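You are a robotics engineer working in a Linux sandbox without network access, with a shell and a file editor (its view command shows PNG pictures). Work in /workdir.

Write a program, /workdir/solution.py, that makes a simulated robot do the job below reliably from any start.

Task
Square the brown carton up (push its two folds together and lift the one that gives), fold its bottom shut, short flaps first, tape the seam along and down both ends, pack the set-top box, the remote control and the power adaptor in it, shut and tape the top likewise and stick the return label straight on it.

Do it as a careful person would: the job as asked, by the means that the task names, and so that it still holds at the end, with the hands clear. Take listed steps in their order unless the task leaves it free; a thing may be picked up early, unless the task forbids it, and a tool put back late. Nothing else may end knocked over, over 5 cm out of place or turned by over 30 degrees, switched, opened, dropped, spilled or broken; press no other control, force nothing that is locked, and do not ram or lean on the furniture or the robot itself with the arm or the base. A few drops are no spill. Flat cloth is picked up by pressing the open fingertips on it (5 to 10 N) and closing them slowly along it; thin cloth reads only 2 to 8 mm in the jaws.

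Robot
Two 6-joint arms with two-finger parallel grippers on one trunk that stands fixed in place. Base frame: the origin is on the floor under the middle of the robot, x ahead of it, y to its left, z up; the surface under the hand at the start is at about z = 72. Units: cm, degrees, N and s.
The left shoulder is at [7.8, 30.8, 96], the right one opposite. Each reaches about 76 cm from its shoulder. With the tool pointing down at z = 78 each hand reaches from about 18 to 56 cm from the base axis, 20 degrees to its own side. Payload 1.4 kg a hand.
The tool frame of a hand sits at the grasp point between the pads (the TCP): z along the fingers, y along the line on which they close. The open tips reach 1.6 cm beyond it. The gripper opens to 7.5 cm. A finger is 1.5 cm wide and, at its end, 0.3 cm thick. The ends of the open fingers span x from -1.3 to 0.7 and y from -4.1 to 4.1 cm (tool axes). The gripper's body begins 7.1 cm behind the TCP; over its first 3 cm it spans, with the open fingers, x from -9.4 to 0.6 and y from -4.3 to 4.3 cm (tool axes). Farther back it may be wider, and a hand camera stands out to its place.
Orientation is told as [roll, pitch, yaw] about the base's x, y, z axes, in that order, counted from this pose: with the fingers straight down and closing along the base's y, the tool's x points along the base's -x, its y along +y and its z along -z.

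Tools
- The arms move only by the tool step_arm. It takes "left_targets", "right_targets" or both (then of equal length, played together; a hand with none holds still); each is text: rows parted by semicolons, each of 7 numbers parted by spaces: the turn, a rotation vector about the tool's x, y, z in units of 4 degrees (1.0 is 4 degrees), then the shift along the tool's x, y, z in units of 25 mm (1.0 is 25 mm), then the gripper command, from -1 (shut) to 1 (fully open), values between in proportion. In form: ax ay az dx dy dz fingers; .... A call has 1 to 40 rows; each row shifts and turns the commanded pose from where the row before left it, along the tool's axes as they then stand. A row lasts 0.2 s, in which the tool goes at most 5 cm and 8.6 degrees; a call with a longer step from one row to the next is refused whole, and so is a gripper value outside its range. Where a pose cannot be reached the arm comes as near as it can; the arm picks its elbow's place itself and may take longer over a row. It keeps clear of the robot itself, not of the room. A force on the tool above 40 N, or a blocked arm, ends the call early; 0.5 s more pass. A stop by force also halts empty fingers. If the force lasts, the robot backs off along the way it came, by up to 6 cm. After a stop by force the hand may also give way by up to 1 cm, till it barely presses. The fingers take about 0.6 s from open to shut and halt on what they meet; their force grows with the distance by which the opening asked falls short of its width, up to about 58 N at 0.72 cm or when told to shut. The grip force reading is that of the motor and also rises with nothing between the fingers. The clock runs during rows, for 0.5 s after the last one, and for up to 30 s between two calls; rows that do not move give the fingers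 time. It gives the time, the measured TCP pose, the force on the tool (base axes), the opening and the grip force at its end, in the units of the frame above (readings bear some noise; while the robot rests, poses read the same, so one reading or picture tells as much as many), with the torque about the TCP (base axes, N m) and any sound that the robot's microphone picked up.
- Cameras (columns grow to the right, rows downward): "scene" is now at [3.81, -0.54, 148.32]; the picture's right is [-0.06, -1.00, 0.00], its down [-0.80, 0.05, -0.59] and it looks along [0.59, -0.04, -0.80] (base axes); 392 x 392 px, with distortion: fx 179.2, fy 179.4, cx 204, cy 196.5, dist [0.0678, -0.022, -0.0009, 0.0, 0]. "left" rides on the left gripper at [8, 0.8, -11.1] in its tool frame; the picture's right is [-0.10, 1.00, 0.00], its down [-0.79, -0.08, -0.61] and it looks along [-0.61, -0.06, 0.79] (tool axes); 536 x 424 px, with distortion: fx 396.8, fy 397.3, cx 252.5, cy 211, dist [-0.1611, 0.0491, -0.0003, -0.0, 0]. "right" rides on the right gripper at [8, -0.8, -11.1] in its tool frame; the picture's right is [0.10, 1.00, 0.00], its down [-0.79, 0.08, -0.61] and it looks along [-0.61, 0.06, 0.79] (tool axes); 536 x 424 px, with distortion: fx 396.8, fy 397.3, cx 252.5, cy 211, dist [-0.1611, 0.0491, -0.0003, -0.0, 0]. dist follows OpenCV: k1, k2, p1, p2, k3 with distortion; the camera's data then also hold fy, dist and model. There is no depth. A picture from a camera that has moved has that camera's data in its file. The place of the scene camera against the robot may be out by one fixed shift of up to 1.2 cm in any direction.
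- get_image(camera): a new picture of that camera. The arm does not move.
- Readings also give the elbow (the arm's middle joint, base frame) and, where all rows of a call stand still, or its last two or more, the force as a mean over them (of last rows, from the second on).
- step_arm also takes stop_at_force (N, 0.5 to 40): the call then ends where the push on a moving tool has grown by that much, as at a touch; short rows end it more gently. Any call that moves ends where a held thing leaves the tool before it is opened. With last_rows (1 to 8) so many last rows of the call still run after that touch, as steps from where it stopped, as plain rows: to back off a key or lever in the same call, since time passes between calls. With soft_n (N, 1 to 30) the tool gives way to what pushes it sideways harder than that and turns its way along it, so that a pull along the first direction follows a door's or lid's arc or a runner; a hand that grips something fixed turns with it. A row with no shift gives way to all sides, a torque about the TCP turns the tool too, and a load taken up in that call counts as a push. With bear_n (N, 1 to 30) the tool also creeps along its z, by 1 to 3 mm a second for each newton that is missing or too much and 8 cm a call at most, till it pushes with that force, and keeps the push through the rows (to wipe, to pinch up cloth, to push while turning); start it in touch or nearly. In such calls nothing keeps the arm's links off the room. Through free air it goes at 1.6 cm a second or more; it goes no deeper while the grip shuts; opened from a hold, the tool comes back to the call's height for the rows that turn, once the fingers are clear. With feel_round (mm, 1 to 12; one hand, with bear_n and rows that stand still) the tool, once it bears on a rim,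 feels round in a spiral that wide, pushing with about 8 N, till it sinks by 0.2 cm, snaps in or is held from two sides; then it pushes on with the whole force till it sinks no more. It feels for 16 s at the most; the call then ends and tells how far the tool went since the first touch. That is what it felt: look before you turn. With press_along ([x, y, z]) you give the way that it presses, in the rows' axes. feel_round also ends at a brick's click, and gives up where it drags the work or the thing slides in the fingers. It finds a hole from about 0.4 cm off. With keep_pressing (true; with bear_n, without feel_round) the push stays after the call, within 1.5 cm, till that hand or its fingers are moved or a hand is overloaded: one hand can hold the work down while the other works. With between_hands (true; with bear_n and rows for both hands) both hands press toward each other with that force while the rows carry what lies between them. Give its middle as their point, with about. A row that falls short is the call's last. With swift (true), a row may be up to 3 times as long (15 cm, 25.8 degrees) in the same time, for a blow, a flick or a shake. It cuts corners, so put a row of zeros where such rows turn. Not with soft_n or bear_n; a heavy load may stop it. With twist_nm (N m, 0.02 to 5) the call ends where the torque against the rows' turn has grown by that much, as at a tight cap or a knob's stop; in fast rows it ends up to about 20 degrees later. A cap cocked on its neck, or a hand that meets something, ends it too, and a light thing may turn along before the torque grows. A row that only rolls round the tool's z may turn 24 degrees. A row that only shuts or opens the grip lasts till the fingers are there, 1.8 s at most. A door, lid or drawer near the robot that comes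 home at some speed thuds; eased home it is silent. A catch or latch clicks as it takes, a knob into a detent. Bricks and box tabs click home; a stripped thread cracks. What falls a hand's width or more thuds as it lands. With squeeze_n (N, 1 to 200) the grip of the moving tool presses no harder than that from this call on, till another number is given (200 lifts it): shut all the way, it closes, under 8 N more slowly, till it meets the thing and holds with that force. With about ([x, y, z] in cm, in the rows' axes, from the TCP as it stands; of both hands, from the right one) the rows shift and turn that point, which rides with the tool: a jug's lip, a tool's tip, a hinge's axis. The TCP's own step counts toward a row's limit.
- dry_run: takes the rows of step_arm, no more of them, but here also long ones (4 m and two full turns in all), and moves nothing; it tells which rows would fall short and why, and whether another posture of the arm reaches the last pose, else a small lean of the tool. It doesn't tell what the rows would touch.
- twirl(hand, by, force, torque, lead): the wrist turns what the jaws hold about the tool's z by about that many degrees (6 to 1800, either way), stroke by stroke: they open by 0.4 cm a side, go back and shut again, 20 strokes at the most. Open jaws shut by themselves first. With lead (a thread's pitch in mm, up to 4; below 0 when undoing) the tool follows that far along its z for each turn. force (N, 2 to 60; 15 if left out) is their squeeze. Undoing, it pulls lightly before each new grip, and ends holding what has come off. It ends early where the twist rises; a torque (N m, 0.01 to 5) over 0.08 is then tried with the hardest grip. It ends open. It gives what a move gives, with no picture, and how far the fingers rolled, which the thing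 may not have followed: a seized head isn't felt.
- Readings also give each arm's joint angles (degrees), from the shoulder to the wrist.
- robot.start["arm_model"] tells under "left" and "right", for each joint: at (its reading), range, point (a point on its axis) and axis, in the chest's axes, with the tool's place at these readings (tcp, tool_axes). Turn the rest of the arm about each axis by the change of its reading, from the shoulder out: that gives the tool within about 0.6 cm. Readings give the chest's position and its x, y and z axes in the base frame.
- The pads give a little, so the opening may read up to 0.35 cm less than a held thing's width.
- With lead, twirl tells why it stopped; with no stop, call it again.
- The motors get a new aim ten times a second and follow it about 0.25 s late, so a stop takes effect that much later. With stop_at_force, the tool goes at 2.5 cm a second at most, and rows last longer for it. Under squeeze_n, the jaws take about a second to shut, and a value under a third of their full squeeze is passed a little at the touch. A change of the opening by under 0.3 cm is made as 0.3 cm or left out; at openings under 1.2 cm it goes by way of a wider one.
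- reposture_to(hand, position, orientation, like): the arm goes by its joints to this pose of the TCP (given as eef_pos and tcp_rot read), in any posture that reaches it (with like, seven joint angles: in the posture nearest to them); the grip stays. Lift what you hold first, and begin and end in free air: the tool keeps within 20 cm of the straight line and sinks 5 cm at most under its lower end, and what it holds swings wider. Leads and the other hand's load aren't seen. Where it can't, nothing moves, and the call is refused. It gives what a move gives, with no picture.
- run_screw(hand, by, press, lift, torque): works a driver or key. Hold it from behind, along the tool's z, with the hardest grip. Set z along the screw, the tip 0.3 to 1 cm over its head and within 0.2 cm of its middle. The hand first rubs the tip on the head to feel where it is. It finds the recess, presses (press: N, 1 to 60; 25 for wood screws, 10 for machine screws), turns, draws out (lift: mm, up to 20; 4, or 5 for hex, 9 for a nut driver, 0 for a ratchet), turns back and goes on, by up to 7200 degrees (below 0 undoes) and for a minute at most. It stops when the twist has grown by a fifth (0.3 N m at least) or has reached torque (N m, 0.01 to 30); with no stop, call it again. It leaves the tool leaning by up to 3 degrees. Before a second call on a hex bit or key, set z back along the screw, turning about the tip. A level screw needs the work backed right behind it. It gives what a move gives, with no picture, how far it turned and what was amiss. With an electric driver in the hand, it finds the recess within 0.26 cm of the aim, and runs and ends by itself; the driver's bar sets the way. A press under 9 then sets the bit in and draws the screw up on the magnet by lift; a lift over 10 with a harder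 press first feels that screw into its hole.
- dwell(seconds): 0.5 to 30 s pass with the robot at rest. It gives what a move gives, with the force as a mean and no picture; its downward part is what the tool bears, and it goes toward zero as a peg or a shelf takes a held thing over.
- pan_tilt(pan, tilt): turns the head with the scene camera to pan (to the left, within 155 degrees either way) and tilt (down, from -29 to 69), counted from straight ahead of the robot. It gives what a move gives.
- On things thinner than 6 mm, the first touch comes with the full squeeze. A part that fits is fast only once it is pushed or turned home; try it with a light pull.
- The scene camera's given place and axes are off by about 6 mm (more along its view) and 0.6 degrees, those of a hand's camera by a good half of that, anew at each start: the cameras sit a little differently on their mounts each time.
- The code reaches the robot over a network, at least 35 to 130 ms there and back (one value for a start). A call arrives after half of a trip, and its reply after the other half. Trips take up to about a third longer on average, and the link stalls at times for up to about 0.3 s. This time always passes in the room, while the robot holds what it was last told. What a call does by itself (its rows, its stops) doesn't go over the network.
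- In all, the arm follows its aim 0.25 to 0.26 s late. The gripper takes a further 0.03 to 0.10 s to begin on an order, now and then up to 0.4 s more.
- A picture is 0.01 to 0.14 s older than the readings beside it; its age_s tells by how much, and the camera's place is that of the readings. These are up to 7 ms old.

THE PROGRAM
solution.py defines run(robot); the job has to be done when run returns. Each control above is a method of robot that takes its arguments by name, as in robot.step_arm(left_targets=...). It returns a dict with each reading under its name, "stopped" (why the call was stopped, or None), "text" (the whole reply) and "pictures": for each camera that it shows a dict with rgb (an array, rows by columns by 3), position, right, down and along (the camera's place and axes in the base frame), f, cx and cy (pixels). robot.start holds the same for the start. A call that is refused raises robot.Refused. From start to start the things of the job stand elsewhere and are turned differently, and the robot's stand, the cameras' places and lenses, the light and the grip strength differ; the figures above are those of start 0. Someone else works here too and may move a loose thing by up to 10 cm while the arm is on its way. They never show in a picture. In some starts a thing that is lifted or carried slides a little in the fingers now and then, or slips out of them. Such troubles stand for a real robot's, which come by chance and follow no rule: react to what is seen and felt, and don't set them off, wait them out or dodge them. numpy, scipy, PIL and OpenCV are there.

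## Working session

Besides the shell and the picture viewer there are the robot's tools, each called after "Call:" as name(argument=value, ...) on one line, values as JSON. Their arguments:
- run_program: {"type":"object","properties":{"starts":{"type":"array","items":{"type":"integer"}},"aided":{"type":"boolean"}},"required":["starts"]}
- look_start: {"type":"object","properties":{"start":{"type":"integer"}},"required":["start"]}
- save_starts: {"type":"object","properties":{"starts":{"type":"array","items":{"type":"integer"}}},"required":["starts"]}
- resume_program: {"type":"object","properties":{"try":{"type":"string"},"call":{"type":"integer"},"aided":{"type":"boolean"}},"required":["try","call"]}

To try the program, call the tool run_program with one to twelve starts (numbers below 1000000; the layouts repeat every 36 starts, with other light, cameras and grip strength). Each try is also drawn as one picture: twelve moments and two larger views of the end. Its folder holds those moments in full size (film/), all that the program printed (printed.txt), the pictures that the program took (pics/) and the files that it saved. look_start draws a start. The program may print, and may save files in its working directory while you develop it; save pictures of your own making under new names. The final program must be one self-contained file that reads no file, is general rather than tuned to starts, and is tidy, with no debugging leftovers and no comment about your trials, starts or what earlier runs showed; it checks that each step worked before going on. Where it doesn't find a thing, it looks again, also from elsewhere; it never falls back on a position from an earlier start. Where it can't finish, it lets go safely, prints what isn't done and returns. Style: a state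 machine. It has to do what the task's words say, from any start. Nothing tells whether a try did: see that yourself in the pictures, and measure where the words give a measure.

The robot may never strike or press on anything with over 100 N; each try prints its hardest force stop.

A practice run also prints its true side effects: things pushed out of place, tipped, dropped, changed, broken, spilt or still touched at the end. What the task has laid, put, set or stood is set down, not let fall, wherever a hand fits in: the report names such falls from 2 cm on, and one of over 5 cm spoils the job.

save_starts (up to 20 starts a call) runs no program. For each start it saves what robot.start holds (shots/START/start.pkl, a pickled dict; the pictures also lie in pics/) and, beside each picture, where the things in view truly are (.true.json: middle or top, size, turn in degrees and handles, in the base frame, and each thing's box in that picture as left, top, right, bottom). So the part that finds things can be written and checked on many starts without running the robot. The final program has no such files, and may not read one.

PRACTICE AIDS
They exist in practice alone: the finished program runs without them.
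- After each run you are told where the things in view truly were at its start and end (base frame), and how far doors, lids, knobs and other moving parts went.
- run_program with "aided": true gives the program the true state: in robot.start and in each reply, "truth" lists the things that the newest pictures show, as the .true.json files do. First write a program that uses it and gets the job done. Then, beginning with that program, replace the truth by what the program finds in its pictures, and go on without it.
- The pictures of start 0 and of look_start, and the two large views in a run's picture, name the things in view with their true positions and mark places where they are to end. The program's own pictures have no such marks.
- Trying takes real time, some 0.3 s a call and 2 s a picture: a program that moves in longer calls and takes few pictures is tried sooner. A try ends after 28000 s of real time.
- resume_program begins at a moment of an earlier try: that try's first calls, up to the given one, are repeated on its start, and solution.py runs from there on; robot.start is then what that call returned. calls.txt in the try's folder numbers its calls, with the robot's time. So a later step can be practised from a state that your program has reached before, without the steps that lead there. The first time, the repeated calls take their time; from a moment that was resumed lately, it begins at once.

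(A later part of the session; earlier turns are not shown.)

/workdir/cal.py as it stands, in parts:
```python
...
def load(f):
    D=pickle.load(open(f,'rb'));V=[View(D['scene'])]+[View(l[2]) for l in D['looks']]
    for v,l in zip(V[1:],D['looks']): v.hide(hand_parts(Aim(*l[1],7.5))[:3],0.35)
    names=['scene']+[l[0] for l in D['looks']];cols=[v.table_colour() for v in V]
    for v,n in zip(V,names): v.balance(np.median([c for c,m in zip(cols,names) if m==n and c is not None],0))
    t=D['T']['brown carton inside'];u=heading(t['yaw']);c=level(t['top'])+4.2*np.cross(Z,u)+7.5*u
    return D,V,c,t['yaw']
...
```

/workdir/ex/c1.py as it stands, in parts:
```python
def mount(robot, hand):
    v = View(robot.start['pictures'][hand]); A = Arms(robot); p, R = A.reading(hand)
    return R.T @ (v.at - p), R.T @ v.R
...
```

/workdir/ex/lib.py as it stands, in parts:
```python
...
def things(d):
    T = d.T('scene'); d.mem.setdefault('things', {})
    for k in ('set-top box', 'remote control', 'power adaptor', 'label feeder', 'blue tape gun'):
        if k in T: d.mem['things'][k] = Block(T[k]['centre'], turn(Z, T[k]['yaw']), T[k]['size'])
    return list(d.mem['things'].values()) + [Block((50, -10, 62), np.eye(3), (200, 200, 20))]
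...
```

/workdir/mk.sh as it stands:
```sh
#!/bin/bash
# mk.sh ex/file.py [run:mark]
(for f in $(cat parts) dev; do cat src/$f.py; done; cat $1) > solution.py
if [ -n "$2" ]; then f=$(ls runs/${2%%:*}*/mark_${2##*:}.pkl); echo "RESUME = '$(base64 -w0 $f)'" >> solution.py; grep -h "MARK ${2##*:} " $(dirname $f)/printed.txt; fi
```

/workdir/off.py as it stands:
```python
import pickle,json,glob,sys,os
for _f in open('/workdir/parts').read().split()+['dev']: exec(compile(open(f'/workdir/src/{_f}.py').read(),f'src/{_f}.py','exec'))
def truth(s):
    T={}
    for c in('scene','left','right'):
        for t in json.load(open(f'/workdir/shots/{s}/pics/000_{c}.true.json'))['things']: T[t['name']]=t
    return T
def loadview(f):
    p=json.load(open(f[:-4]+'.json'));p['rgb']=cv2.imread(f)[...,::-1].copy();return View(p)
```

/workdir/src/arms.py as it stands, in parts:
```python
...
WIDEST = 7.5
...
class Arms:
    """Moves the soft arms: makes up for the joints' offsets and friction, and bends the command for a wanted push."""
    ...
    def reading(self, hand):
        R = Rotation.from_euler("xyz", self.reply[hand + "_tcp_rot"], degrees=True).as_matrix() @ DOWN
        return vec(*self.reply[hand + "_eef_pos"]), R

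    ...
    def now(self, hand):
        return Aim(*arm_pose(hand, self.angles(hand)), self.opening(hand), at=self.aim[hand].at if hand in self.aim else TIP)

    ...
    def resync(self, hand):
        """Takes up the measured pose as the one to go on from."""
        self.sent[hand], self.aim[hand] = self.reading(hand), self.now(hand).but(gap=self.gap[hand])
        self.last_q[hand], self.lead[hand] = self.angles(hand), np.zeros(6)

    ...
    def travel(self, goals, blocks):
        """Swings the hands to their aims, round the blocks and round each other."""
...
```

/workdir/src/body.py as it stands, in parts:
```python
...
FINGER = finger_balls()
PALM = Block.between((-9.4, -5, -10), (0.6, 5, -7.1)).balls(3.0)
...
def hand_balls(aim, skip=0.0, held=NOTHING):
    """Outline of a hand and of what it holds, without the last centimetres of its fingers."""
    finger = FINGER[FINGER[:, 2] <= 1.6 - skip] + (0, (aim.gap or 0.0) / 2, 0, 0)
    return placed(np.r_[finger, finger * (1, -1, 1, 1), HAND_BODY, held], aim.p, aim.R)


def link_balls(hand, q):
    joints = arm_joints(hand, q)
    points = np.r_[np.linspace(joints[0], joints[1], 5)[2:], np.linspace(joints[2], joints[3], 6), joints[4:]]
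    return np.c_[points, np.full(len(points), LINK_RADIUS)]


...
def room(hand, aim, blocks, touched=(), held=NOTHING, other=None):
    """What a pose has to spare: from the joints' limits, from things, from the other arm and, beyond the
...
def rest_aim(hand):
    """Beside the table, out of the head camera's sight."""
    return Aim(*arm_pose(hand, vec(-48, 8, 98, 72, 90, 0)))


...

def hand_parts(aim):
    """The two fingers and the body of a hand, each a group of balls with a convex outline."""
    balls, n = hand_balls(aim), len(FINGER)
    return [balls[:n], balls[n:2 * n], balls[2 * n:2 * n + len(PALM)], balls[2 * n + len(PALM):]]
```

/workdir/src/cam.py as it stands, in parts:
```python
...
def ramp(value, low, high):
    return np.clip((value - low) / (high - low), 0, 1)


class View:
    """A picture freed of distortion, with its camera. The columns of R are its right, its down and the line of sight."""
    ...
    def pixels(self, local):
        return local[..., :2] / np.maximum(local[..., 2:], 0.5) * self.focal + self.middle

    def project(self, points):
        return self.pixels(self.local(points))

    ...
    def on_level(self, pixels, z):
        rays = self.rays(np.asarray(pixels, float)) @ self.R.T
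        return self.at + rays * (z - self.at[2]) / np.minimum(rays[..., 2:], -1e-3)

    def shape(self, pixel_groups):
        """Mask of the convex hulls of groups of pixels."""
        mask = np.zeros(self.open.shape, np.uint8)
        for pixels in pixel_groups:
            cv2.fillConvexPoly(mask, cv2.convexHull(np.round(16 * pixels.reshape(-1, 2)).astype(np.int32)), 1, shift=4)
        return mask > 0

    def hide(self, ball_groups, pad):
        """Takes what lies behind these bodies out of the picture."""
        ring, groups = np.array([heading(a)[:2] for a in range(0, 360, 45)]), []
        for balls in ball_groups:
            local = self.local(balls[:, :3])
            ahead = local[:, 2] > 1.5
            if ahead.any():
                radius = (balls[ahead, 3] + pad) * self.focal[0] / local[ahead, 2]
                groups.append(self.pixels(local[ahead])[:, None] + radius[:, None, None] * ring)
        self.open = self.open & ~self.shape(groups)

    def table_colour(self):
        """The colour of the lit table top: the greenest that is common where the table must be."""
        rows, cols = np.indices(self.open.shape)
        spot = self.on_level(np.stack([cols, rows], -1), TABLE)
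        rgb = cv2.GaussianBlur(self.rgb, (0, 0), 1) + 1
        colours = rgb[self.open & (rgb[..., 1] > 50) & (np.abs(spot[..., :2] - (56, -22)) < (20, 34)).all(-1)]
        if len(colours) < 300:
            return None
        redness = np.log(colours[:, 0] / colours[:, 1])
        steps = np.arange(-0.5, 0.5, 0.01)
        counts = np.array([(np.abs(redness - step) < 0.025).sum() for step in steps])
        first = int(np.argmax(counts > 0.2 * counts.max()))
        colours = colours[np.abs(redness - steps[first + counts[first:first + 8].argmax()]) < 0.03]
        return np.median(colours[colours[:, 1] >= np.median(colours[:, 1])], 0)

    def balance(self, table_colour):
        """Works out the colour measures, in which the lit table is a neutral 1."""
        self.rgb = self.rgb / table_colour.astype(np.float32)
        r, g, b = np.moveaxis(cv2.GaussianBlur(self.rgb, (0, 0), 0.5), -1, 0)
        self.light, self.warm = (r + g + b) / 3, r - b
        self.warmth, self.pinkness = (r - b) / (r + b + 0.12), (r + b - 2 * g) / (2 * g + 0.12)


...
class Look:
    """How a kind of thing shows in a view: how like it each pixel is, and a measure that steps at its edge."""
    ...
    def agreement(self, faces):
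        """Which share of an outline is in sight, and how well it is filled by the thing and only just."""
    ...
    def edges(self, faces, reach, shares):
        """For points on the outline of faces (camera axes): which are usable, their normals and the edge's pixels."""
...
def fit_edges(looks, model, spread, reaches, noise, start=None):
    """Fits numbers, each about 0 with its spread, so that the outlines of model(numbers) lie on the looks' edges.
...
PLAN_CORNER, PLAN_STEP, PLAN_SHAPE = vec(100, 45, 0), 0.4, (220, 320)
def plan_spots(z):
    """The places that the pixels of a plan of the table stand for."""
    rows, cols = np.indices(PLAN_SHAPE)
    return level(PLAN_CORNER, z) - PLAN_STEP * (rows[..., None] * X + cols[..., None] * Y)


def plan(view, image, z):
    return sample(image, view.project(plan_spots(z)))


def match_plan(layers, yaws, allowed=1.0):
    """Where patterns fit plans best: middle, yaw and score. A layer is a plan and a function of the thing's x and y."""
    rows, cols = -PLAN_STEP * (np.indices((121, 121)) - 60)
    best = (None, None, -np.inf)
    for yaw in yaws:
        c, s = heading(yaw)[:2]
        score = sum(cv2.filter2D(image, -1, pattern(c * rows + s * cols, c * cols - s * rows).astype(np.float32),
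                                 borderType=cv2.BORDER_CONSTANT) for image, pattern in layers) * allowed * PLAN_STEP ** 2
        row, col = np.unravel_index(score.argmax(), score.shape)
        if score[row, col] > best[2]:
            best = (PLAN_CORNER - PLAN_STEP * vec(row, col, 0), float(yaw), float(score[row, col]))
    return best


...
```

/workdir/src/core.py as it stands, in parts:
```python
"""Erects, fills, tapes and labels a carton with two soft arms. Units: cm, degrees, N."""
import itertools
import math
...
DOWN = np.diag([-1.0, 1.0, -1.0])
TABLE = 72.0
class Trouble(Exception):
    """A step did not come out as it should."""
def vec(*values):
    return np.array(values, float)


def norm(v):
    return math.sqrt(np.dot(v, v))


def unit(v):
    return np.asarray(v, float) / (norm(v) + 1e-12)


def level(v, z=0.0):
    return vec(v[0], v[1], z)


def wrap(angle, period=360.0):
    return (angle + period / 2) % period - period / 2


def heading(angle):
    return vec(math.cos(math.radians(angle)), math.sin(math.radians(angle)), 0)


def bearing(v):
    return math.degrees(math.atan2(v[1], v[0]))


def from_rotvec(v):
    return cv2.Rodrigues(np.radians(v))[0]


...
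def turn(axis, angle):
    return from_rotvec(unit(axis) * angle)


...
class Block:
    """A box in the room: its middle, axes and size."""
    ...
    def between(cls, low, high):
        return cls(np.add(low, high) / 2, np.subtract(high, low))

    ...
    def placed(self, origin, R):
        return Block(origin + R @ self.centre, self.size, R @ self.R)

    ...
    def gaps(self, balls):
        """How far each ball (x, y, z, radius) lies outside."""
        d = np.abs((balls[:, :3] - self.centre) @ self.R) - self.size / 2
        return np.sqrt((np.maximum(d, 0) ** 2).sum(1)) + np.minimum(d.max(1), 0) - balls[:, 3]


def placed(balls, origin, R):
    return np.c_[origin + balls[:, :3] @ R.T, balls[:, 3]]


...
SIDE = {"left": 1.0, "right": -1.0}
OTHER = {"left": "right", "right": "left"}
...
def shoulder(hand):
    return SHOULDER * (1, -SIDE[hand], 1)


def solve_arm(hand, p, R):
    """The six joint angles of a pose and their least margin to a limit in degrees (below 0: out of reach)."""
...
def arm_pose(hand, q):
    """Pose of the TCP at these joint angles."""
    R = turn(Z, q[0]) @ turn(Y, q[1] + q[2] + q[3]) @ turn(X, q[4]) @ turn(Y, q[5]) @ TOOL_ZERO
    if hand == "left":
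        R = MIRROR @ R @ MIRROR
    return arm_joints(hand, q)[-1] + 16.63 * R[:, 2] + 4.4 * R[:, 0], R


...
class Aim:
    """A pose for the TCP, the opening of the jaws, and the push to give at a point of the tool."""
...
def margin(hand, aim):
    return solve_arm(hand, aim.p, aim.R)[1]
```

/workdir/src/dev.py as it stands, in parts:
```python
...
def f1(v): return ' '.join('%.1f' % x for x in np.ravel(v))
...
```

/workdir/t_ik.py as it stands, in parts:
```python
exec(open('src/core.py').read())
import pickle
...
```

View /workdir/v/a.png

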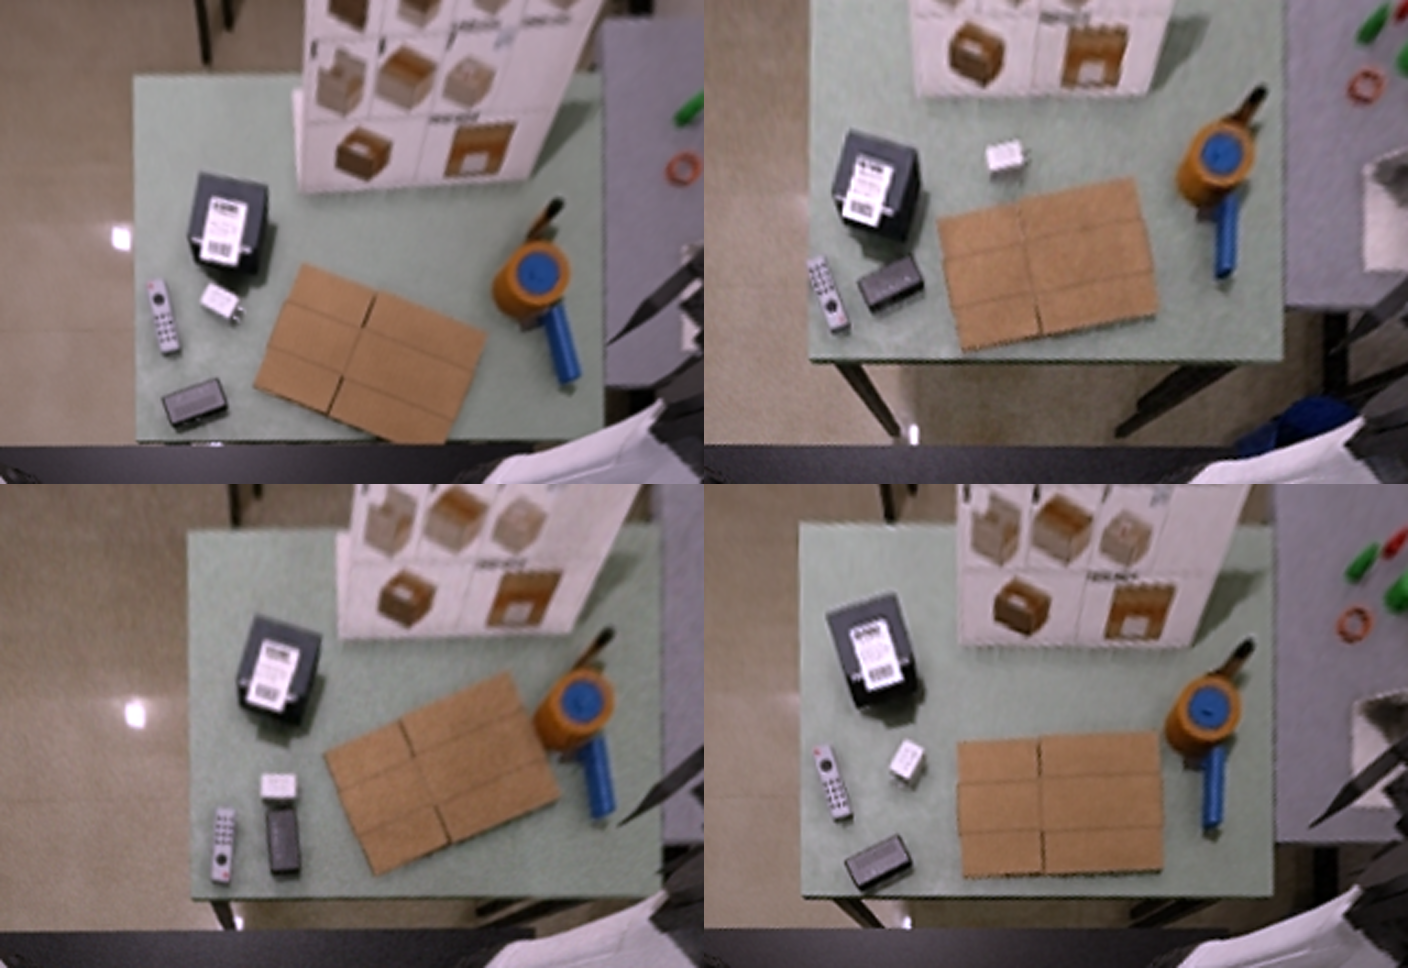

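```bash
cd /workdir && python - <<'E'
import re
s=open('src/cam.py').read()
# hide -> without
a=s.index('    def hide(self'); b=s.index('    def table_colour')
s=s[:a]+'''    def without(self, ball_groups, pad):
        """The same view with all that these bodies cover left out."""
        ring, groups = np.array([heading(a)[:2] for a in range(0, 360, 45)]), []
        for balls in ball_groups:
            local = self.local(balls[:, :3])
            ahead = local[:, 2] > 1.5
            if ahead.any():
                radius = (balls[ahead, 3] + pad) * self.focal[0] / local[ahead, 2]
                groups.append(self.pixels(local[ahead])[:, None] + radius[:, None, None] * ring)
        rest = copy.copy(self)
        rest.open = self.open & ~self.shape(groups)
        return rest

'''+s[b:]
a=s.index('def match_plan')
s=s[:a]+'''def search_plan(look, outlines, z, allowed):
    """Where on the table an outline fits best. The outlines are faces about a middle: {yaw: (middle, faces)}."""
    view, best = look.view, (-np.inf, None, None)
    votes = plan(view, look.votes, z)
    for yaw, (middle, faces) in outlines.items():
        spots = (level(middle, z) - view.on_level(view.project(faces), z))[..., 1::-1] / PLAN_STEP
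        half = int(np.abs(spots).max()) + 5
        inside = np.zeros((2 * half + 1,) * 2, np.uint8)
        for face in spots:
            cv2.fillConvexPoly(inside, np.round(16 * (face + half)).astype(np.int32), 1, shift=4)
        pattern = 1.5 * inside - 0.5 * cv2.dilate(inside, np.ones((7, 7)))
        score = np.where(allowed, cv2.filter2D(votes, -1, pattern, borderType=cv2.BORDER_CONSTANT), -np.inf)
        row, col = np.unravel_index(score.argmax(), score.shape)
        if score[row, col] > best[0]:
            best = (score[row, col], PLAN_CORNER - PLAN_STEP * vec(row, col, 0), float(yaw))
    return best[1:]
'''
s=s.replace("            cv2.fillConvexPoly(mask, cv2.convexHull(np.round(16 * pixels.reshape(-1, 2)).astype(np.int32)), 1, shift=4)","            corners = np.round(16 * np.clip(pixels.reshape(-1, 2), -2000, 2500)).astype(np.int32)\n            cv2.fillConvexPoly(mask, cv2.convexHull(corners), 1, shift=4)")
open('src/cam.py','w').write(s)
s=open('src/core.py').read().replace('import itertools','import copy\nimport itertools');open('src/core.py','w').write(s)
E
cat > src/things.py <<'E'


# ---------------------------------------------------------------- the things of the job

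def sheet(x0, x1, half_width, z0, z1):
    return [(x0, -half_width, z0), (x1, -half_width, z1), (x1, half_width, z1), (x0, half_width, z0)]


def neutral(view):
    """Grey, black and white, as against the green table and the brown card."""
    return ramp(view.pinkness, 0.03, 0.075) * ramp(-view.warmth, -0.11, -0.06)


class Thing:
    """A thing on the table: where it stands, its outline and bulk in its own frame, and how it looks."""

    name, yaws, spread, height = "", range(0, 180, 6), (2.0, 2.0, 8.0), TABLE

    def __init__(self, at=(50, -15, 0), yaw=0.0):
        self.at, self.yaw = level(at), yaw

    @property
    def R(self):
        return turn(Z, self.yaw)

    def shifted(self, numbers):
        """A copy, changed by the numbers of a fit."""
        other = copy.copy(self)
        other.at, other.yaw = self.at + level(numbers), self.yaw + numbers[2]
        return other

    def outline(self):
        return np.concatenate([block.faces() for block in self.bulk()])

    def faces(self):
        return self.at + self.outline() @ self.R.T

    def blocks(self):
        return [block.placed(self.at, self.R) for block in self.bulk()]

    def way_from(self, other):
        """How far its corners lie from those of another placing."""
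        return float(np.linalg.norm(self.faces() - other.faces(), axis=-1).max())


class Card(Thing):
    name = "carton"

    def look(self, view):
        return Look(view, ramp(view.warmth, 0.12, 0.19), view.warm)


class FlatCarton(Card):
    """Its x runs from the fold that stays down to the fold that gives."""

    yaws, height = range(-170, 10, 3), 73.0

    def outline(self):
        return np.array([sheet(-18.5, -3.5, 11.9, 72.75, 73.27), sheet(-3.5, 18.5, 12.4, 73.3, 73.3),
                         sheet(-18.5, 3.5, 12.4, 72.35, 72.35), sheet(3.5, 18.5, 11.9, 72.35, 72.85)])

    def bulk(self):
        return [Block.between((-18.5, -12.4, TABLE), (18.5, 12.4, 73.3))]


class Item(Thing):
    """One of the things to pack: a box, with what juts out of it along its length, and its range of brightness."""

    def __init__(self, name, size, jut, shades, weight):
        super().__init__()
        self.name, self.size, self.jut, self.shades, self.weight = name, vec(*size), jut, shades, weight
        self.floor = TABLE

    @property
    def height(self):
        return self.floor + self.size[2] / 2

    def outline(self):
        return Block(self.height * Z, self.size).faces()

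    def bulk(self):
        return [Block(self.height * Z, self.size + 2 * self.jut * X)]

    def look(self, view):
        darkest, brightest = self.shades
        likeness = neutral(view) * ramp(view.light, darkest - 0.1, darkest + 0.1) * ramp(-view.light, -brightest - 0.1, 0.1 - brightest)
        return Look(view, likeness, view.pinkness * np.minimum(view.light, 1.2) + 0.05 * likeness)


class Gun(Thing):
    """The tape gun on its side; its x runs from the handle to the roller."""

    name, yaws, height, spread = "tape gun", range(-90, 90, 4), 75.5, (2.0, 2.0, 5.0)
    BALLS = np.array([*[(a, -1.7, 0, 1.8) for a in range(-14, -1, 2)], (9, -2.5, 0, 3.2), (13.5, -4.5, 0, 2.7),
                      *[(*(vec(3.3, 0.8, z) + 4.6 * heading(a)), 1.1) for a in range(0, 360, 30) for z in (-1.8, 1.8)]])
    MIDDLE = 74.9

    def outline(self):
        hub = [np.array(sheet(-3.1, 3.1, 1.3, 77.7, 77.7)) @ turn(Z, a).T + (3.3, 0.8, 0) for a in range(0, 180, 45)]
        return np.r_[Block((-9.3, -1.7, self.MIDDLE), (11.5, 2.8, 2.2)).faces(), hub]

    def bulk(self):
        return [Block((-9, -1.7, self.MIDDLE), (13, 3.4, 3.4)), Block((3.3, 0.8, self.MIDDLE), (11, 11, 5.8)),
                Block((11.5, -3.2, self.MIDDLE), (8, 6.5, 5.8))]

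    def look(self, view):
        return Look(view, ramp(-view.warmth, 0.15, 0.3), -view.warm)


class Feeder(Thing):
    """Stands for the label on the feeder; its x runs from the label's free end into the feeder."""

    name, yaws, height, spread = "label feeder", range(-90, 90, 4), 79.5, (2.0, 2.0, 5.0)

    def outline(self):
        return np.array([sheet(-5, 5, 3, self.height, self.height)])

    def bulk(self):
        return [Block.between((-2.9, -6, TABLE), (9.2, 6, self.height))]

    def look(self, view):
        white = neutral(view) * ramp(view.light, 0.95, 1.2)
        size = 2 * round(0.5 * view.focal[0] / norm(self.at + self.height * Z - view.at)) + 1
        return Look(view, cv2.morphologyEx(white, cv2.MORPH_CLOSE, np.ones((size, size))), np.minimum(view.light, 1.5) + 2 * view.pinkness)


class Table:
    """The edges of the table and the leaflet that stands at its back."""

    def __init__(self, view):
        spots = plan_spots(TABLE)
        green = view.open & (view.pinkness < 0.04) & (np.abs(view.warmth) < 0.05) & (view.light > 0.6)
        top = spots[biggest_patch(plan(view, green, TABLE))]
        self.front, self.right = np.percentile(top[:, :2], 0.1, axis=0)
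        self.left = np.percentile(top[:, 1], 99.9)
        paper = plan(view, neutral(view) * (view.light > 0.9) * view.open, TABLE) * (spots[..., 1] > self.right + 2)
        paper = spots[biggest_patch(paper * (spots[..., 1] < self.left) * (spots[..., 0] > self.front + 20))]
        foot = paper[paper[:, 0] < paper[:, 0].min() + 6]
        self.leaflet = Block.between((foot[:, 0].min() - 0.5, foot[:, 1].min() - 1, 0), (150, foot[:, 1].max() + 1, 110))

    def inside(self, points):
        """How far points lie within the edges."""
        x, y = points[..., 0], points[..., 1]
        return np.minimum(x - self.front, np.minimum(self.left - y, y - self.right))


def biggest_patch(image):
    mask = cv2.morphologyEx((image > 0.5).astype(np.uint8), cv2.MORPH_OPEN, np.ones((4, 4)))
    count, labels, stats, _ = cv2.connectedComponentsWithStats(mask)
    if count < 2:
        raise Trouble("the table is not in sight")
    return labels == 1 + stats[1:, cv2.CC_STAT_AREA].argmax()


def fitted(thing, looks, reaches=(2.5, 1.5, 1.0, 0.7, 0.5)):
    """The thing, set onto its edges in the looks."""
    def model(numbers):
        faces = thing.shifted(numbers).faces()
        return [look.view.local(faces) for look in looks]

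    return thing.shifted(fit_edges(looks, model, thing.spread, reaches, 0.15)[0])


def searched(thing, look, allowed):
    """The thing at the place on the table where it fits a look best."""
    for _ in range(2):
        turned = {yaw: (thing.at, thing.shifted((0, 0, yaw - thing.yaw)).faces()) for yaw in thing.yaws}
        at, yaw = search_plan(look, turned, thing.height, allowed)
        thing = thing.shifted((*(at - thing.at)[:2], yaw - thing.yaw))
    return thing
E
echo "core body arms cam things" > parts
cat > t_find.py <<'E'
from off import *
def arm_parts(hand, aim):
    links=link_balls(hand, solve_arm(hand, aim.p, aim.R)[0])
    return hand_parts(aim)+[links[k:k+2] for k in range(len(links)-1)]
class R_: pass
t0=time.time();ims=[];err={}
for s in range(36):
    r=R_();r.start=pickle.load(open(f'shots/{s}/start.pkl','rb'));A=Arms(r);T=truth(s)
    v=View(r.start['pictures']['scene']).without(sum((arm_parts(h,A.now(h)) for h in SIDE),[]),1.0);v.balance(v.table_colour())
    tb=Table(v);spots=plan_spots(TABLE);allowed=(tb.inside(spots)>0)&(tb.leaflet.gaps(np.c_[spots.reshape(-1,3),np.zeros(spots.size//3)]).reshape(PLAN_SHAPE)>0)
    w=v.without([tb.leaflet.balls(50)],0)
    o='%2d F%.0f L%.0f R%.0f lf %.0f |'%(s,tb.front,tb.left,tb.right,tb.leaflet.centre[0]-tb.leaflet.size[0]/2-tb.front);found=[];g=None
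    for th,n in ((FlatCarton(),'brown carton inside'),(Gun(),'blue tape gun'),(Feeder(),'return label'),(Item('a',(6.2,4.2,3),1.7,(1.0,9),1),'power adaptor'),(Item('s',(11,5.6,2.8),0,(-1,.85),1),'set-top box'),(Item('r',(13.5,3.8,2),0,(-1,9),1),'remote control')):
        l=th.look(w);th=searched(th,l,allowed);l=th.look(w);th=fitted(th,[l]);found.append(th);ag=l.agreement(th.faces())
        if not isinstance(th,(Card,Gun)): w=w.without([b.balls(50) for b in th.blocks()],0.2)
        if n not in T: o+=' -';continue
        t=T[n];y=t['yaw']+90*(n=='return label');c=level(t.get('centre',t.get('top')))
        if 'inside' in n: c=c+4.2*heading(y+90)+7.5*heading(y);g=th.at-c
        e=turn(Z,-y)@(th.at-c-g*(n!='brown carton inside'));dy=wrap(th.yaw-y,180);err.setdefault(n,[]).append((*e[:2],dy,*ag))
        if norm(e)>1.3 or abs(dy)>5 or ag[1]<.6: o+=' %s e[%s] %.0f ag %.2f %.2f'%(n[:6],f1(e[:2]),dy,*ag)
    print(o)
    im=np.clip(v.rgb[...,::-1]*150*(.5+.5*v.open[...,None]),0,255).astype(np.uint8);im=cv2.resize(im,None,fx=3,fy=3,interpolation=cv2.INTER_CUBIC)
    for th in found:
        for q in v.project(th.faces()): cv2.polylines(im,[np.round((q*3+1)*16).astype(np.int32)],True,(0,255,255),1,cv2.LINE_AA,4)
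    u=(v.project(vec(tb.front+22,tb.left-42,72))*3).astype(int);im=cv2.copyMakeBorder(im,300,300,300,300,0)[u[1]+120:u[1]+480,u[0]:u[0]+600];cv2.imwrite(f'v/f{s}.png',im)
for n,e in err.items(): print(n,np.median(e,0),np.std(e,0))
print(time.time()-t0)
E
python - < t_find.py
```

```text
 0 F29 L17 R-23 lf 45 | brown  e[-1.0 -0.9] -1 ag 0.68 0.90 blue t e[1.1 42.3] -22 ag 0.03 0.00 set-to e[-1.4 -0.1] 6 ag 1.00 0.66 remote e[1.3 -0.2] -4 ag 1.00 0.77
 1 F24 L25 R-13 lf 43 | blue t e[22.1 58.4] -27 ag 0.03 0.00 power  e[-2.5 0.2] 3 ag 0.85 0.70 set-to e[0.7 0.9] -6 ag 1.00 0.54 remote e[-0.5 0.4] -6 ag 0.98 0.67
 2 F21 L20 R-25 lf 48 | blue t e[9.6 36.0] -29 ag 0.01 0.00 power  e[0.7 -0.0] -10 ag 0.99 0.58 set-to e[1.3 -0.9] -16 ag 1.00 0.49 remote e[1.4 -0.0] 4 ag 1.00 0.68
 3 F29 L25 R-51 lf 47 | - power  e[-0.6 0.7] 23 ag 0.99 0.59 set-to e[10.0 -61.7] 28 ag 0.30 0.72 remote e[-1.8 -11.2] 12 ag 1.00 0.60
 4 F30 L27 R-17 lf 48 | blue t e[13.3 62.1] -24 ag 0.05 0.00 power  e[-0.5 0.7] 18 ag 0.99 0.62 set-to e[-0.9 0.3] -10 ag 0.98 0.54 remote e[33.8 -46.2] -35 ag 0.96 0.54
 5 F30 L17 R-68 lf 45 | - set-to e[-35.9 60.9] -50 ag 0.67 0.55 remote e[1.3 0.8] 4 ag 1.00 0.70
 6 F25 L26 R-61 lf 48 | - return e[3.8 1.6] 66 ag 0.20 0.45 power  e[22.8 -2.9] -78 ag 0.05 0.00 set-to e[-58.5 7.1] -51 ag 1.00 0.48 remote e[0.1 -8.0] -84 ag 0.44 0.83
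 7 F35 L25 R-16 lf 46 | brown  e[0.9 -15.0] 7 ag 0.96 0.70 blue t e[17.1 51.3] -22 ag 0.04 0.00 return e[14.9 -2.1] 0 ag 0.99 0.76 power  e[-6.5 -15.9] 30 ag 0.99 0.51 set-to e[-14.3 -3.8] -1 ag 0.52 0.64 remote e[40.4 -19.1] 19 ag 0.36 0.51
 8 F25 L17 R-36 lf 48 | - power  e[-0.4 0.2] -15 ag 0.40 0.68 set-to e[-0.8 0.6] 12 ag 1.00 0.55
 9 F24 L16 R-34 lf 45 | blue t e[12.2 28.3] -53 ag 0.05 0.00 power  e[-0.4 -14.6] -21 ag 0.99 0.36
10 F30 L25 R-21 lf 42 | blue t e[17.0 33.8] -43 ag 0.02 0.00 power  e[-2.8 -0.1] 0 ag 0.99 0.66 set-to e[0.3 1.7] 10 ag 1.00 0.46
11 F24 L30 R-18 lf 48 | blue t e[-6.8 30.8] -90 ag 0.07 0.00 set-to e[-54.5 42.1] 26 ag 0.37 0.71 remote e[-10.4 -8.9] 2 ag 1.00 0.69
12 F35 L23 R-21 lf 48 | brown  e[-2.0 -0.2] -0 ag 0.18 0.88 - power  e[-1.1 -0.8] 33 ag 0.99 0.56 set-to e[47.3 -22.9] -20 ag 0.99 0.54 remote e[-1.3 -0.0] 6 ag 0.99 0.68
13 F20 L21 R-11 lf 32 | brown  e[-11.5 0.1] -1 ag 0.70 0.69 - return e[18.2 -22.0] 15 ag 1.00 0.56 power  e[3.8 -9.4] 44 ag 0.32 0.50 set-to e[22.5 58.8] 50 ag 0.30 0.69 remote e[34.6 -46.3] -52 ag 0.62 0.59
14 F25 L27 R-16 lf 46 | blue t e[-11.9 62.0] -68 ag 0.08 0.00 power  e[-1.0 -1.4] -16 ag 0.80 0.66 set-to e[0.7 -1.5] 3 ag 1.00 0.57 remote e[25.7 -47.3] 46 ag 0.54 0.72
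15 F35 L22 R-18 lf 42 | - power  e[-1.3 1.5] -29 ag 0.60 0.62 set-to e[-0.7 -1.7] 1 ag 0.50 0.56 remote e[-27.4 3.5] 75 ag 0.03 0.02
16 F25 L16 R-43 lf 47 | blue t e[8.4 30.1] -45 ag 0.02 0.00 power  e[-20.6 43.6] 81 ag 0.79 0.45 set-to e[0.7 -0.5] -10 ag 0.92 0.61
17 F26 L11 R-29 lf 41 | - power  e[-1.9 0.9] 89 ag 0.67 0.80 set-to e[1.5 -0.7] -1 ag 0.44 0.63
18 F31 L27 R-18 lf 45 | brown  e[-0.8 1.2] 0 ag 0.29 0.89 blue t e[12.5 66.1] -16 ag 0.04 0.00 power  e[32.1 34.3] -54 ag 0.92 0.71 set-to e[1.6 -0.4] 5 ag 1.00 0.55
19 F29 L17 R-38 lf 48 | blue t e[6.1 33.5] -40 ag 0.02 0.00 power  e[-0.3 0.3] 19 ag 0.97 0.55 set-to e[1.4 -0.7] 0 ag 0.93 0.62
20 F34 L16 R-60 lf 47 | brown  e[2.4 -16.4] 89 ag 0.80 0.56 blue t e[17.4 0.9] 5 ag 1.00 0.70 return e[15.2 2.8] -3 ag 1.00 0.83 power  e[-3.3 16.8] 31 ag 0.79 0.55 set-to e[41.1 -53.6] -33 ag 0.58 0.74 remote e[17.1 2.0] 3 ag 1.00 0.73
21 F35 L15 R-43 lf 43 | - power  e[-0.6 1.9] -1 ag 0.62 0.77 set-to e[1.6 -0.3] 1 ag 1.00 0.59
22 F25 L11 R-45 lf 48 | blue t e[1.9 31.4] -43 ag 0.01 0.00 power  e[-0.4 0.4] 37 ag 0.89 0.62 set-to e[0.9 -0.1] -11 ag 0.85 0.73
23 F34 L21 R-65 lf 40 | brown  e[-0.8 -1.2] -0 ag 0.25 0.94 power  e[-0.7 0.6] 31 ag 0.99 0.54 set-to e[7.8 -56.7] 61 ag 0.38 0.87 remote e[-12.2 -69.6] -16 ag 1.00 0.65
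24 F38 L25 R-19 lf 38 | brown  e[-1.3 -1.1] -1 ag 0.37 0.90 blue t e[-2.2 33.4] 88 ag 0.09 0.00 power  e[0.5 1.2] 84 ag 0.37 0.81 set-to e[-11.8 -11.7] 10 ag 0.04 0.00 remote e[14.5 13.7] 71 ag 0.94 0.69
25 F35 L26 R-27 lf 48 | - power  e[24.9 23.5] 6 ag 0.93 0.58 set-to e[-0.4 -1.8] 2 ag 0.96 0.54
26 F38 L25 R-23 lf 46 | brown  e[1.1 -5.6] 0 ag 0.33 0.72 - return e[3.0 0.9] -0 ag 0.99 0.81 power  e[-1.5 4.6] 20 ag 0.99 0.60 set-to e[-5.5 -2.7] 17 ag 0.88 0.51 remote e[33.8 -19.0] 56 ag 0.05 0.00
27 F35 L27 R-17 lf 42 | brown  e[-4.6 -16.3] -22 ag 0.84 0.63 - return e[16.6 2.2] -1 ag 0.99 0.85 power  e[-1.7 29.6] -54 ag 0.35 0.68 set-to e[18.4 4.0] 12 ag 1.00 0.55 remote e[-18.2 -3.9] 5 ag 0.97 0.72
28 F26 L11 R-57 lf 47 | blue t e[-2.5 7.1] 31 ag 0.21 0.73 power  e[-0.2 0.8] 18 ag 0.99 0.63 set-to e[-0.5 1.2] 2 ag 1.00 0.55
29 F30 L19 R-19 lf 47 | - power  e[-1.3 -0.9] -88 ag 0.47 0.80 set-to e[1.3 -0.2] 6 ag 1.00 0.56 remote e[-52.2 35.1] -84 ag 0.44 0.60
30 F29 L21 R-24 lf 45 | brown  e[0.2 -14.6] 3 ag 0.83 0.73 - return e[13.0 3.0] 1 ag 0.96 0.90 power  e[-2.8 13.9] 37 ag 0.97 0.60 set-to e[-0.1 50.5] -83 ag 0.77 0.63 remote e[16.1 -14.6] 57 ag 0.87 0.66
31 F30 L25 R-19 lf 44 | blue t e[3.6 29.9] 67 ag 0.16 0.00 power  e[-1.0 0.7] 23 ag 0.99 0.59 set-to e[1.4 -0.1] 3 ag 1.00 0.58
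32 F19 L30 R-2 lf 47 | brown  e[-5.9 5.1] 90 ag 0.27 0.86 - return e[37.3 -26.9] 88 ag 0.54 0.57 power  e[18.7 9.8] -62 ag 0.32 0.25 set-to e[25.7 51.0] -6 ag 0.31 0.86 remote e[-1.3 19.4] -18 ag 0.91 0.70
33 F25 L15 R-30 lf 46 | blue t e[8.0 43.8] -23 ag 0.01 0.00 power  e[-42.9 -16.9] 68 ag 0.99 0.57 set-to e[2.1 55.1] 51 ag 0.67 0.82 remote e[3.1 -15.4] -52 ag 0.40 0.80Traceback (most recent call last):
  File "<stdin>", line 10, in <module>
  File "src/things.py", line 137, in __init__
    paper = spots[biggest_patch(paper * (spots[..., 1] < self.left) * (spots[..., 0] > self.front + 20))]
                  ~~~~~~~~~~~~~^^^^^^^^^^^^^^^^^^^^^^^^^^^^^^^^^^^^^^^^^^^^^^^^^^^^^^^^^^^^^^^^^^^^^^^^^
  File "src/things.py", line 151, in biggest_patch
    raise Trouble("the table is not in sight")
off.Trouble: the table is not in sight
```

```bash
cd /workdir && python - <<'E'
from off import *
ims=[]
for s in (13,25,22,14):
    v=loadview(sorted(glob.glob(f'runs/039_start{s}/pics/*_scene.png'))[-1]); v.balance(v.table_colour());T=truth(s)
    u=v.project(vec(*T['set-top box']['centre'])*.4+vec(*T['remote control']['centre'])*.2+.4*vec(*T['return label']['centre'])).astype(int)
    cr=lambda im:cv2.resize(np.clip(im*255,0,255).astype(np.uint8)[u[1]-50:u[1]+50,u[0]-42:u[0]+42],None,fx=3.3,fy=3.3,interpolation=cv2.INTER_NEAREST)
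    g=lambda im:np.dstack([cr(im)]*3)
    ims.append(np.hstack([cr(v.rgb[...,::-1]*.55),g(.3+v.pinkness*4),g(.5+v.warmth*4),g(v.light*.55),g(neutral(v))]))
cv2.imwrite('v/a.png',np.vstack(ims[:3]))
E
```

```text
(no output)
```

View /workdir/v/a.png

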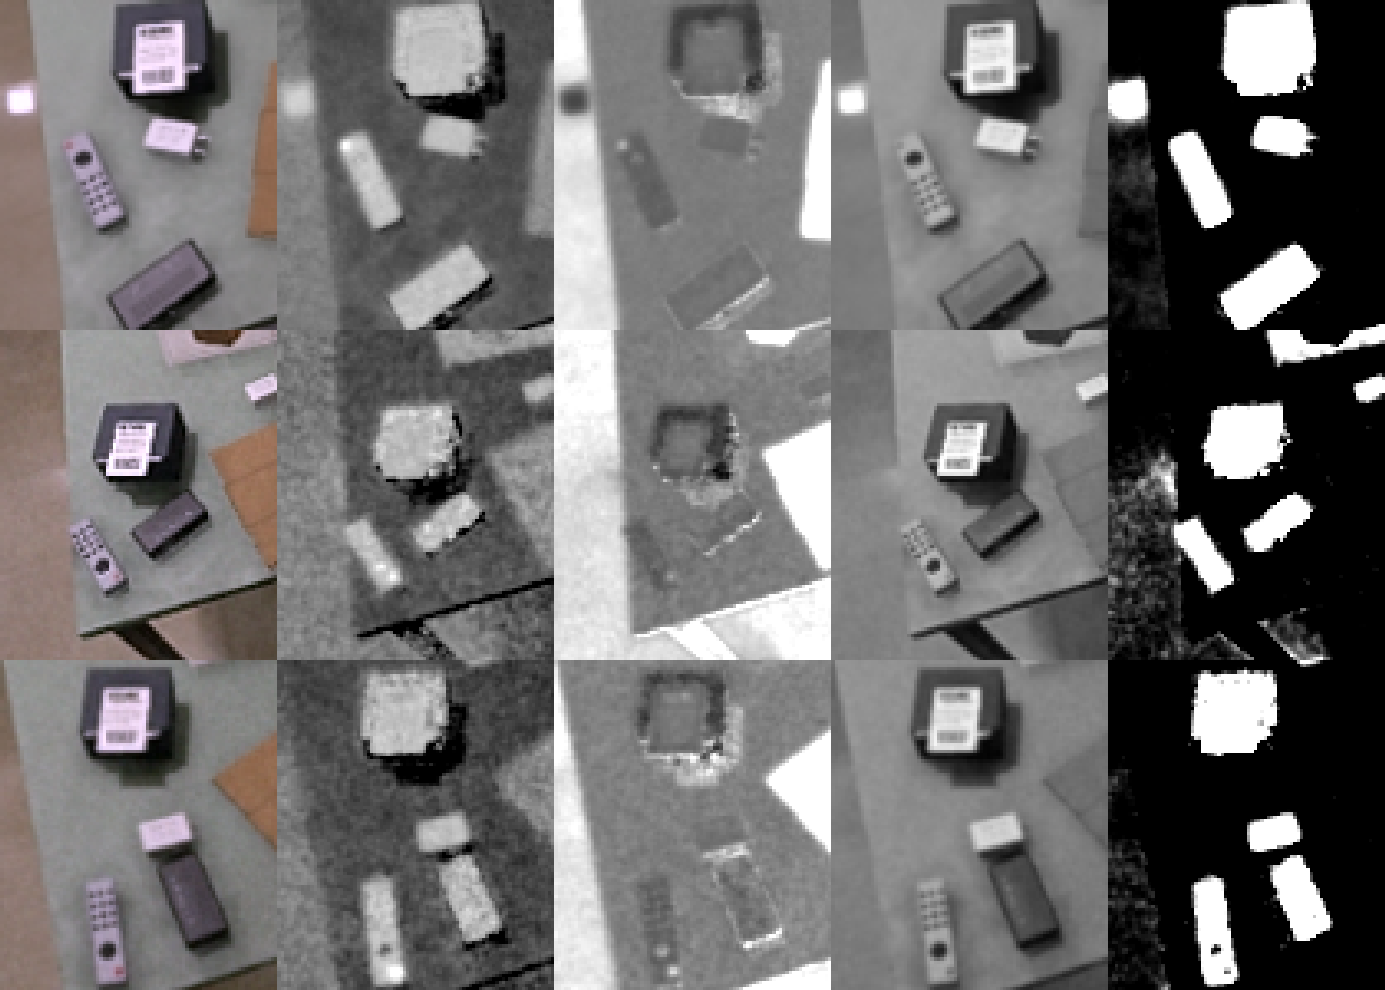

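```bash
cd /workdir && python - <<'E'
s=open('src/things.py').read()
s=s.replace('''        return self.floor + self.size[2] / 2

    def outline(self):
        return Block(self.height * Z, self.size).faces()

    def bulk(self):
        return [Block(self.height * Z, self.size + 2 * self.jut * X)]
''','''        return self.floor + self.size[2]

    def outline(self):
        length, width = self.size[:2] / 2
        return np.array([sheet(-length, length, width, self.height, self.height)])

    def bulk(self):
        return [Block((self.floor + self.size[2] / 2) * Z, self.size + 2 * self.jut * X)]
''')
open('src/things.py','w').write(s)
s=open('src/body.py').read()
a=s.index('def hand_parts')
s=s[:a]+'''def arm_parts(hand, aim):
    """The fingers, the palm, the rest of the hand and the links, each a group of balls with a convex outline."""
    balls, n = hand_balls(aim), len(FINGER)
    links = np.r_[[(*shoulder(hand), 5.0)], link_balls(hand, solve_arm(hand, aim.p, aim.R)[0])]
    return np.split(balls, (n, 2 * n, 2 * n + len(PALM))) + [links[k:k + 2] for k in range(len(links) - 1)]
'''
open('src/body.py','w').write(s)
E
cat > src/eyes.py <<'E'


# ---------------------------------------------------------------- the cameras

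class Eyes:
    """Takes pictures and places them in the one frame that the cameras and the arms share."""

    FIX_SPREAD = {"scene": (0.5, 0.5, 0.6, 0.4, 0.4, 0.4), "left": (0.2,) * 3 + (0.25,) * 3, "right": (0.2,) * 3 + (0.25,) * 3}
    OFFSET_SPREAD = (1, 1, 1, 3, 2, 2)

    def __init__(self, arms):
        self.arms, self.mount, self.colour = arms, {}, {}
        self.fix = {camera: np.zeros(6) for camera in self.FIX_SPREAD}
        for hand in SIDE:
            view, (p, R) = View(arms.robot.start["pictures"][hand]), arms.reading(hand)
            self.mount[hand] = (R.T @ (view.at - p), R.T @ view.R)

    def told(self, camera, view):
        """What the robot tells of a camera's place: the pose itself, or the arm's joint angles."""
        if camera == "scene":
            return view.at, view.R
        at, R = self.mount[camera]
        return solve_arm(camera, view.at - view.R @ R.T @ at, view.R @ R.T)[0]

    def place(self, camera, told, fix, offset):
        if camera == "scene":
            return told[0] + fix[:3], told[1] @ from_rotvec(fix[3:])
        (p, R), (at, mounted) = arm_pose(camera, told + offset), self.mount[camera]
        return p + R @ (at + fix[:3]), R @ mounted @ from_rotvec(fix[3:])

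    def picture(self, camera):
        """A view in plain colours with the robot's own parts left out, and what was told of its place."""
        arms = self.arms
        view = View(arms.robot.get_image(camera=camera)["pictures"][camera])
        told = self.told(camera, view)
        view.at, view.R = self.place(camera, told, self.fix[camera], arms.offset.get(camera))
        for hand in SIDE:
            aim = arms.now(hand)
            parts, held = arm_parts(hand, aim), placed(arms.load[hand].balls, aim.p, aim.R)
            view = view.without(parts[:3], 0.35) if hand == camera else view.without(parts, 0.9)
            view = view.without([held], 0.6)
        return view, told

    def view(self, camera):
        view = self.picture(camera)[0]
        if camera not in self.colour:
            self.learn_colour(camera, [view])
        view.balance(self.colour[camera])
        return view

    def learn_colour(self, camera, views):
        colours = [colour for colour in (view.table_colour() for view in views) if colour is not None]
        if not colours:
            raise Trouble(f"the {camera} camera does not see the table")
        self.colour[camera] = np.median(colours, 0)

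    def aim_at(self, hand, target, eye, roll=0.0):
        """The pose of a hand whose camera looks from eye, with the target clear of the fingers."""
        along = unit(target - eye)
        right = unit(np.cross(Z, target - shoulder(hand)))
        right = unit(right - (right @ along) * along)
        camera = turn(along, roll) @ np.column_stack([right, np.cross(along, right), along]) @ turn(X, -9)
        R = camera @ self.mount[hand][1].T
        return Aim(eye - R @ self.mount[hand][0], R, WIDEST)

    def lookouts(self, hand, target, blocks, count, distances=(27, 40), slopes=(35, 85)):
        """Free poses from which a hand sees the target, as unlike each other as can be."""
        rng, found, other = np.random.default_rng(0), [], self.arms.balls(OTHER[hand])
        for _ in range(4000):
            way, slope = heading(bearing(shoulder(hand) - target) + rng.uniform(-80, 80)), heading(rng.uniform(*slopes))
            aim = self.aim_at(hand, target, target + rng.uniform(*distances) * (slope[0] * way + slope[1] * Z), rng.uniform(-70, 70))
            if margin(hand, aim) > 8 and room(hand, aim, blocks, other=other) > 1.5:
                found.append(aim)
            if len(found) == 8 * count:
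                break
        if len(found) < count:
            raise Trouble(f"the {hand} hand finds no place to look from")
        angles, picked = np.array([solve_arm(hand, aim.p, aim.R)[0] for aim in found]), [0]
        while len(picked) < count:
            picked.append(int(cdist(angles, angles[picked]).min(1).argmax()))
        return [found[k] for k in sorted(picked, key=lambda k: angles[k, 5])]

    def calibrate(self, flat, blocks):
        """Lets both hands look at the flat carton from many sides; finds the joints' offsets and the cameras' errors.

        Returns the carton as it lies in the shared frame, or None if the pictures do not agree."""
        arms, shots = self.arms, [("scene", *self.picture("scene"))]
        for hand in SIDE:
            for aim in self.lookouts(hand, level(flat.at, flat.height), blocks, 8):
                arms.travel({hand: aim}, blocks)
                shots.append((hand, *self.picture(hand)))
            arms.travel({hand: rest_aim(hand)}, blocks)
            self.learn_colour(hand, [view for camera, view, _ in shots if camera == hand])
        shots.append(("scene", *self.picture("scene")))
        for camera, view, _ in shots:
            view.balance(self.colour[camera])
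        looks = [flat.look(view) for _, view, _ in shots]
        if fitted(flat, looks[:1]).way_from(fitted(flat, looks[-1:], (4, 3, 2, 1, 0.6))) > 0.6:
            return None

        def unpack(numbers):
            parts = np.split(numbers[3:], 5)
            return dict(zip(self.FIX_SPREAD, parts)), dict(zip(SIDE, parts[3:]))

        def model(numbers):
            (fix, offset), faces = unpack(numbers), flat.shifted(numbers).faces()
            places = [self.place(camera, told, fix[camera], offset.get(camera)) for camera, _, told in shots]
            return [(faces - at) @ R for at, R in places]

        spread = np.concatenate([(2, 2, 3), *self.FIX_SPREAD.values(), self.OFFSET_SPREAD, self.OFFSET_SPREAD])
        numbers, _, agreeing = fit_edges(looks, model, spread, (6, 5, 4, 3, 2, 1.2, 0.8, 0.6, 0.6), 0.12)
        if min(sum(n >= 12 for n, shot in zip(agreeing, shots) if shot[0] == hand) for hand in SIDE) < 6:
            return None
        self.fix, arms.offset = unpack(numbers)
        for hand in SIDE:
            arms.resync(hand)
        return flat.shifted(numbers)
E
echo "core body arms cam things eyes" > parts
cat > src/dev.py <<'E'


import pickle, base64, time, io, zlib
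np.set_printoptions(precision=2, suppress=True, linewidth=200)
def f1(v): return ' '.join('%.1f' % x for x in np.ravel(v))
def to_rpy(R): return Rotation.from_matrix(R @ DOWN).as_euler("xyz", degrees=True)
def frame(T):
    g = lambda n: T.get('brown carton ' + n if n else 'brown carton')
    u = next(vec(*g(n)['axis']) * s for n, s in (('back bottom flap', 1), ('front bottom flap', -1), ('back top flap', -1), ('front top flap', 1)) if g(n))
    v = next(-vec(*g(n)['axis']) for n in ('left wall', 'back wall', 'right wall') if g(n))
    u = unit(u); v = unit(v - (v @ u) * u); w = np.cross(u, v)
    cs = [vec(*g(n)['centre']) + o for n, o in (('left wall', 10.85 * u), ('right wall', -10.85 * u)) if g(n)] or [vec(*g(n)['centre']) + o for n, o in (('back wall', -7.6 * w), ('', 7.6 * w)) if g(n)]
    return np.mean(cs, 0), u, v, w
class Spy:
    def __init__(s, robot, n=0): s._r, s.n, s.start, s.T, s.log = robot, n, robot.start, {}, []
    def __getattr__(s, k):
        f = getattr(s._r, k)
        def g(*a, **kw):
            s.n += 1; r = f(*a, **kw)
            if r.get('truth'): s.T = {t['name']: t for t in r['truth']}; s.log.append((s.n, s.T))
            if r.get('stopped'): print('STOP', s.n, r['stopped'])
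            for l in r.get('text', '').split('\n'):
                if 'out of reach' in l or 'heard' in l: print('  #%d' % s.n, l[:90])
            s.last = r
            return r
        return g
class Plain(pickle.Pickler):
    def reducer_override(s, o):
        if isinstance(o, Spy): return str, ('ROBOT',)
        if type(o).__module__ == Aim.__module__ and not isinstance(o, type) and hasattr(o, '__dict__') and not callable(o): return dict, ({'__cls': type(o).__name__, '__d': o.__dict__},)
        return NotImplemented
def revive(o, robot, seen=None):
    seen = {} if seen is None else seen
    if isinstance(o, str) and o == 'ROBOT': return robot
    if isinstance(o, dict):
        if '__cls' in o:
            if id(o) not in seen:
                seen[id(o)] = x = object.__new__(globals()[o['__cls']]); x.__dict__.update(revive(o['__d'], robot, seen))
            return seen[id(o)]
        return {k: revive(v, robot, seen) for k, v in o.items()}
    if isinstance(o, (list, tuple)): return type(o)(revive(v, robot, seen) for v in o)
    return o
RESUME = []
E
cat > ex/d1.py <<'E'
def run(robot):
    robot = Spy(robot); A = Arms(robot); E = Eyes(A)
    A.travel({h: rest_aim(h) for h in SIDE}, [Block.between((0, -99, 0), (200, 99, 82))]); robot.pan_tilt(pan=-18, tilt=58)
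    v = E.view('scene'); tb = Table(v); T = robot.T; B = [Block.between((0, -99, 0), (200, 99, 80)), tb.leaflet]
    flat = FlatCarton(); l = flat.look(v.without([tb.leaflet.balls(50)], 0)); flat = fitted(searched(flat, l, tb.inside(plan_spots(TABLE)) > 0), [l])
    flat = E.calibrate(flat, B); out = {'T': T, 'flat': (flat.at, flat.yaw), 'scene': E.view('scene').__dict__, 'looks': {}}
    print('L', f1(A.offset['left']), 'R', f1(A.offset['right']))
    for n, h in (('set-top box', 'left'), ('remote control', 'left'), ('power adaptor', 'left'), ('return label', 'left'), ('blue tape gun', 'right')):
        a = E.lookouts(h, vec(*T[n]['centre']), B, 1, (22, 30), (45, 85))[0]; A.travel({h: a}, B); w = E.view(h)
        out['looks'][n] = {k: x.astype(np.float16) if k == 'rgb' else x for k, x in w.__dict__.items() if k in ('at', 'R', 'focal', 'middle', 'rgb', 'open')}
    pickle.dump(out, open('d.pkl', 'wb'))
E
./mk.sh ex/d1.py; python -c "import solution"
```

```text
(no output)
```

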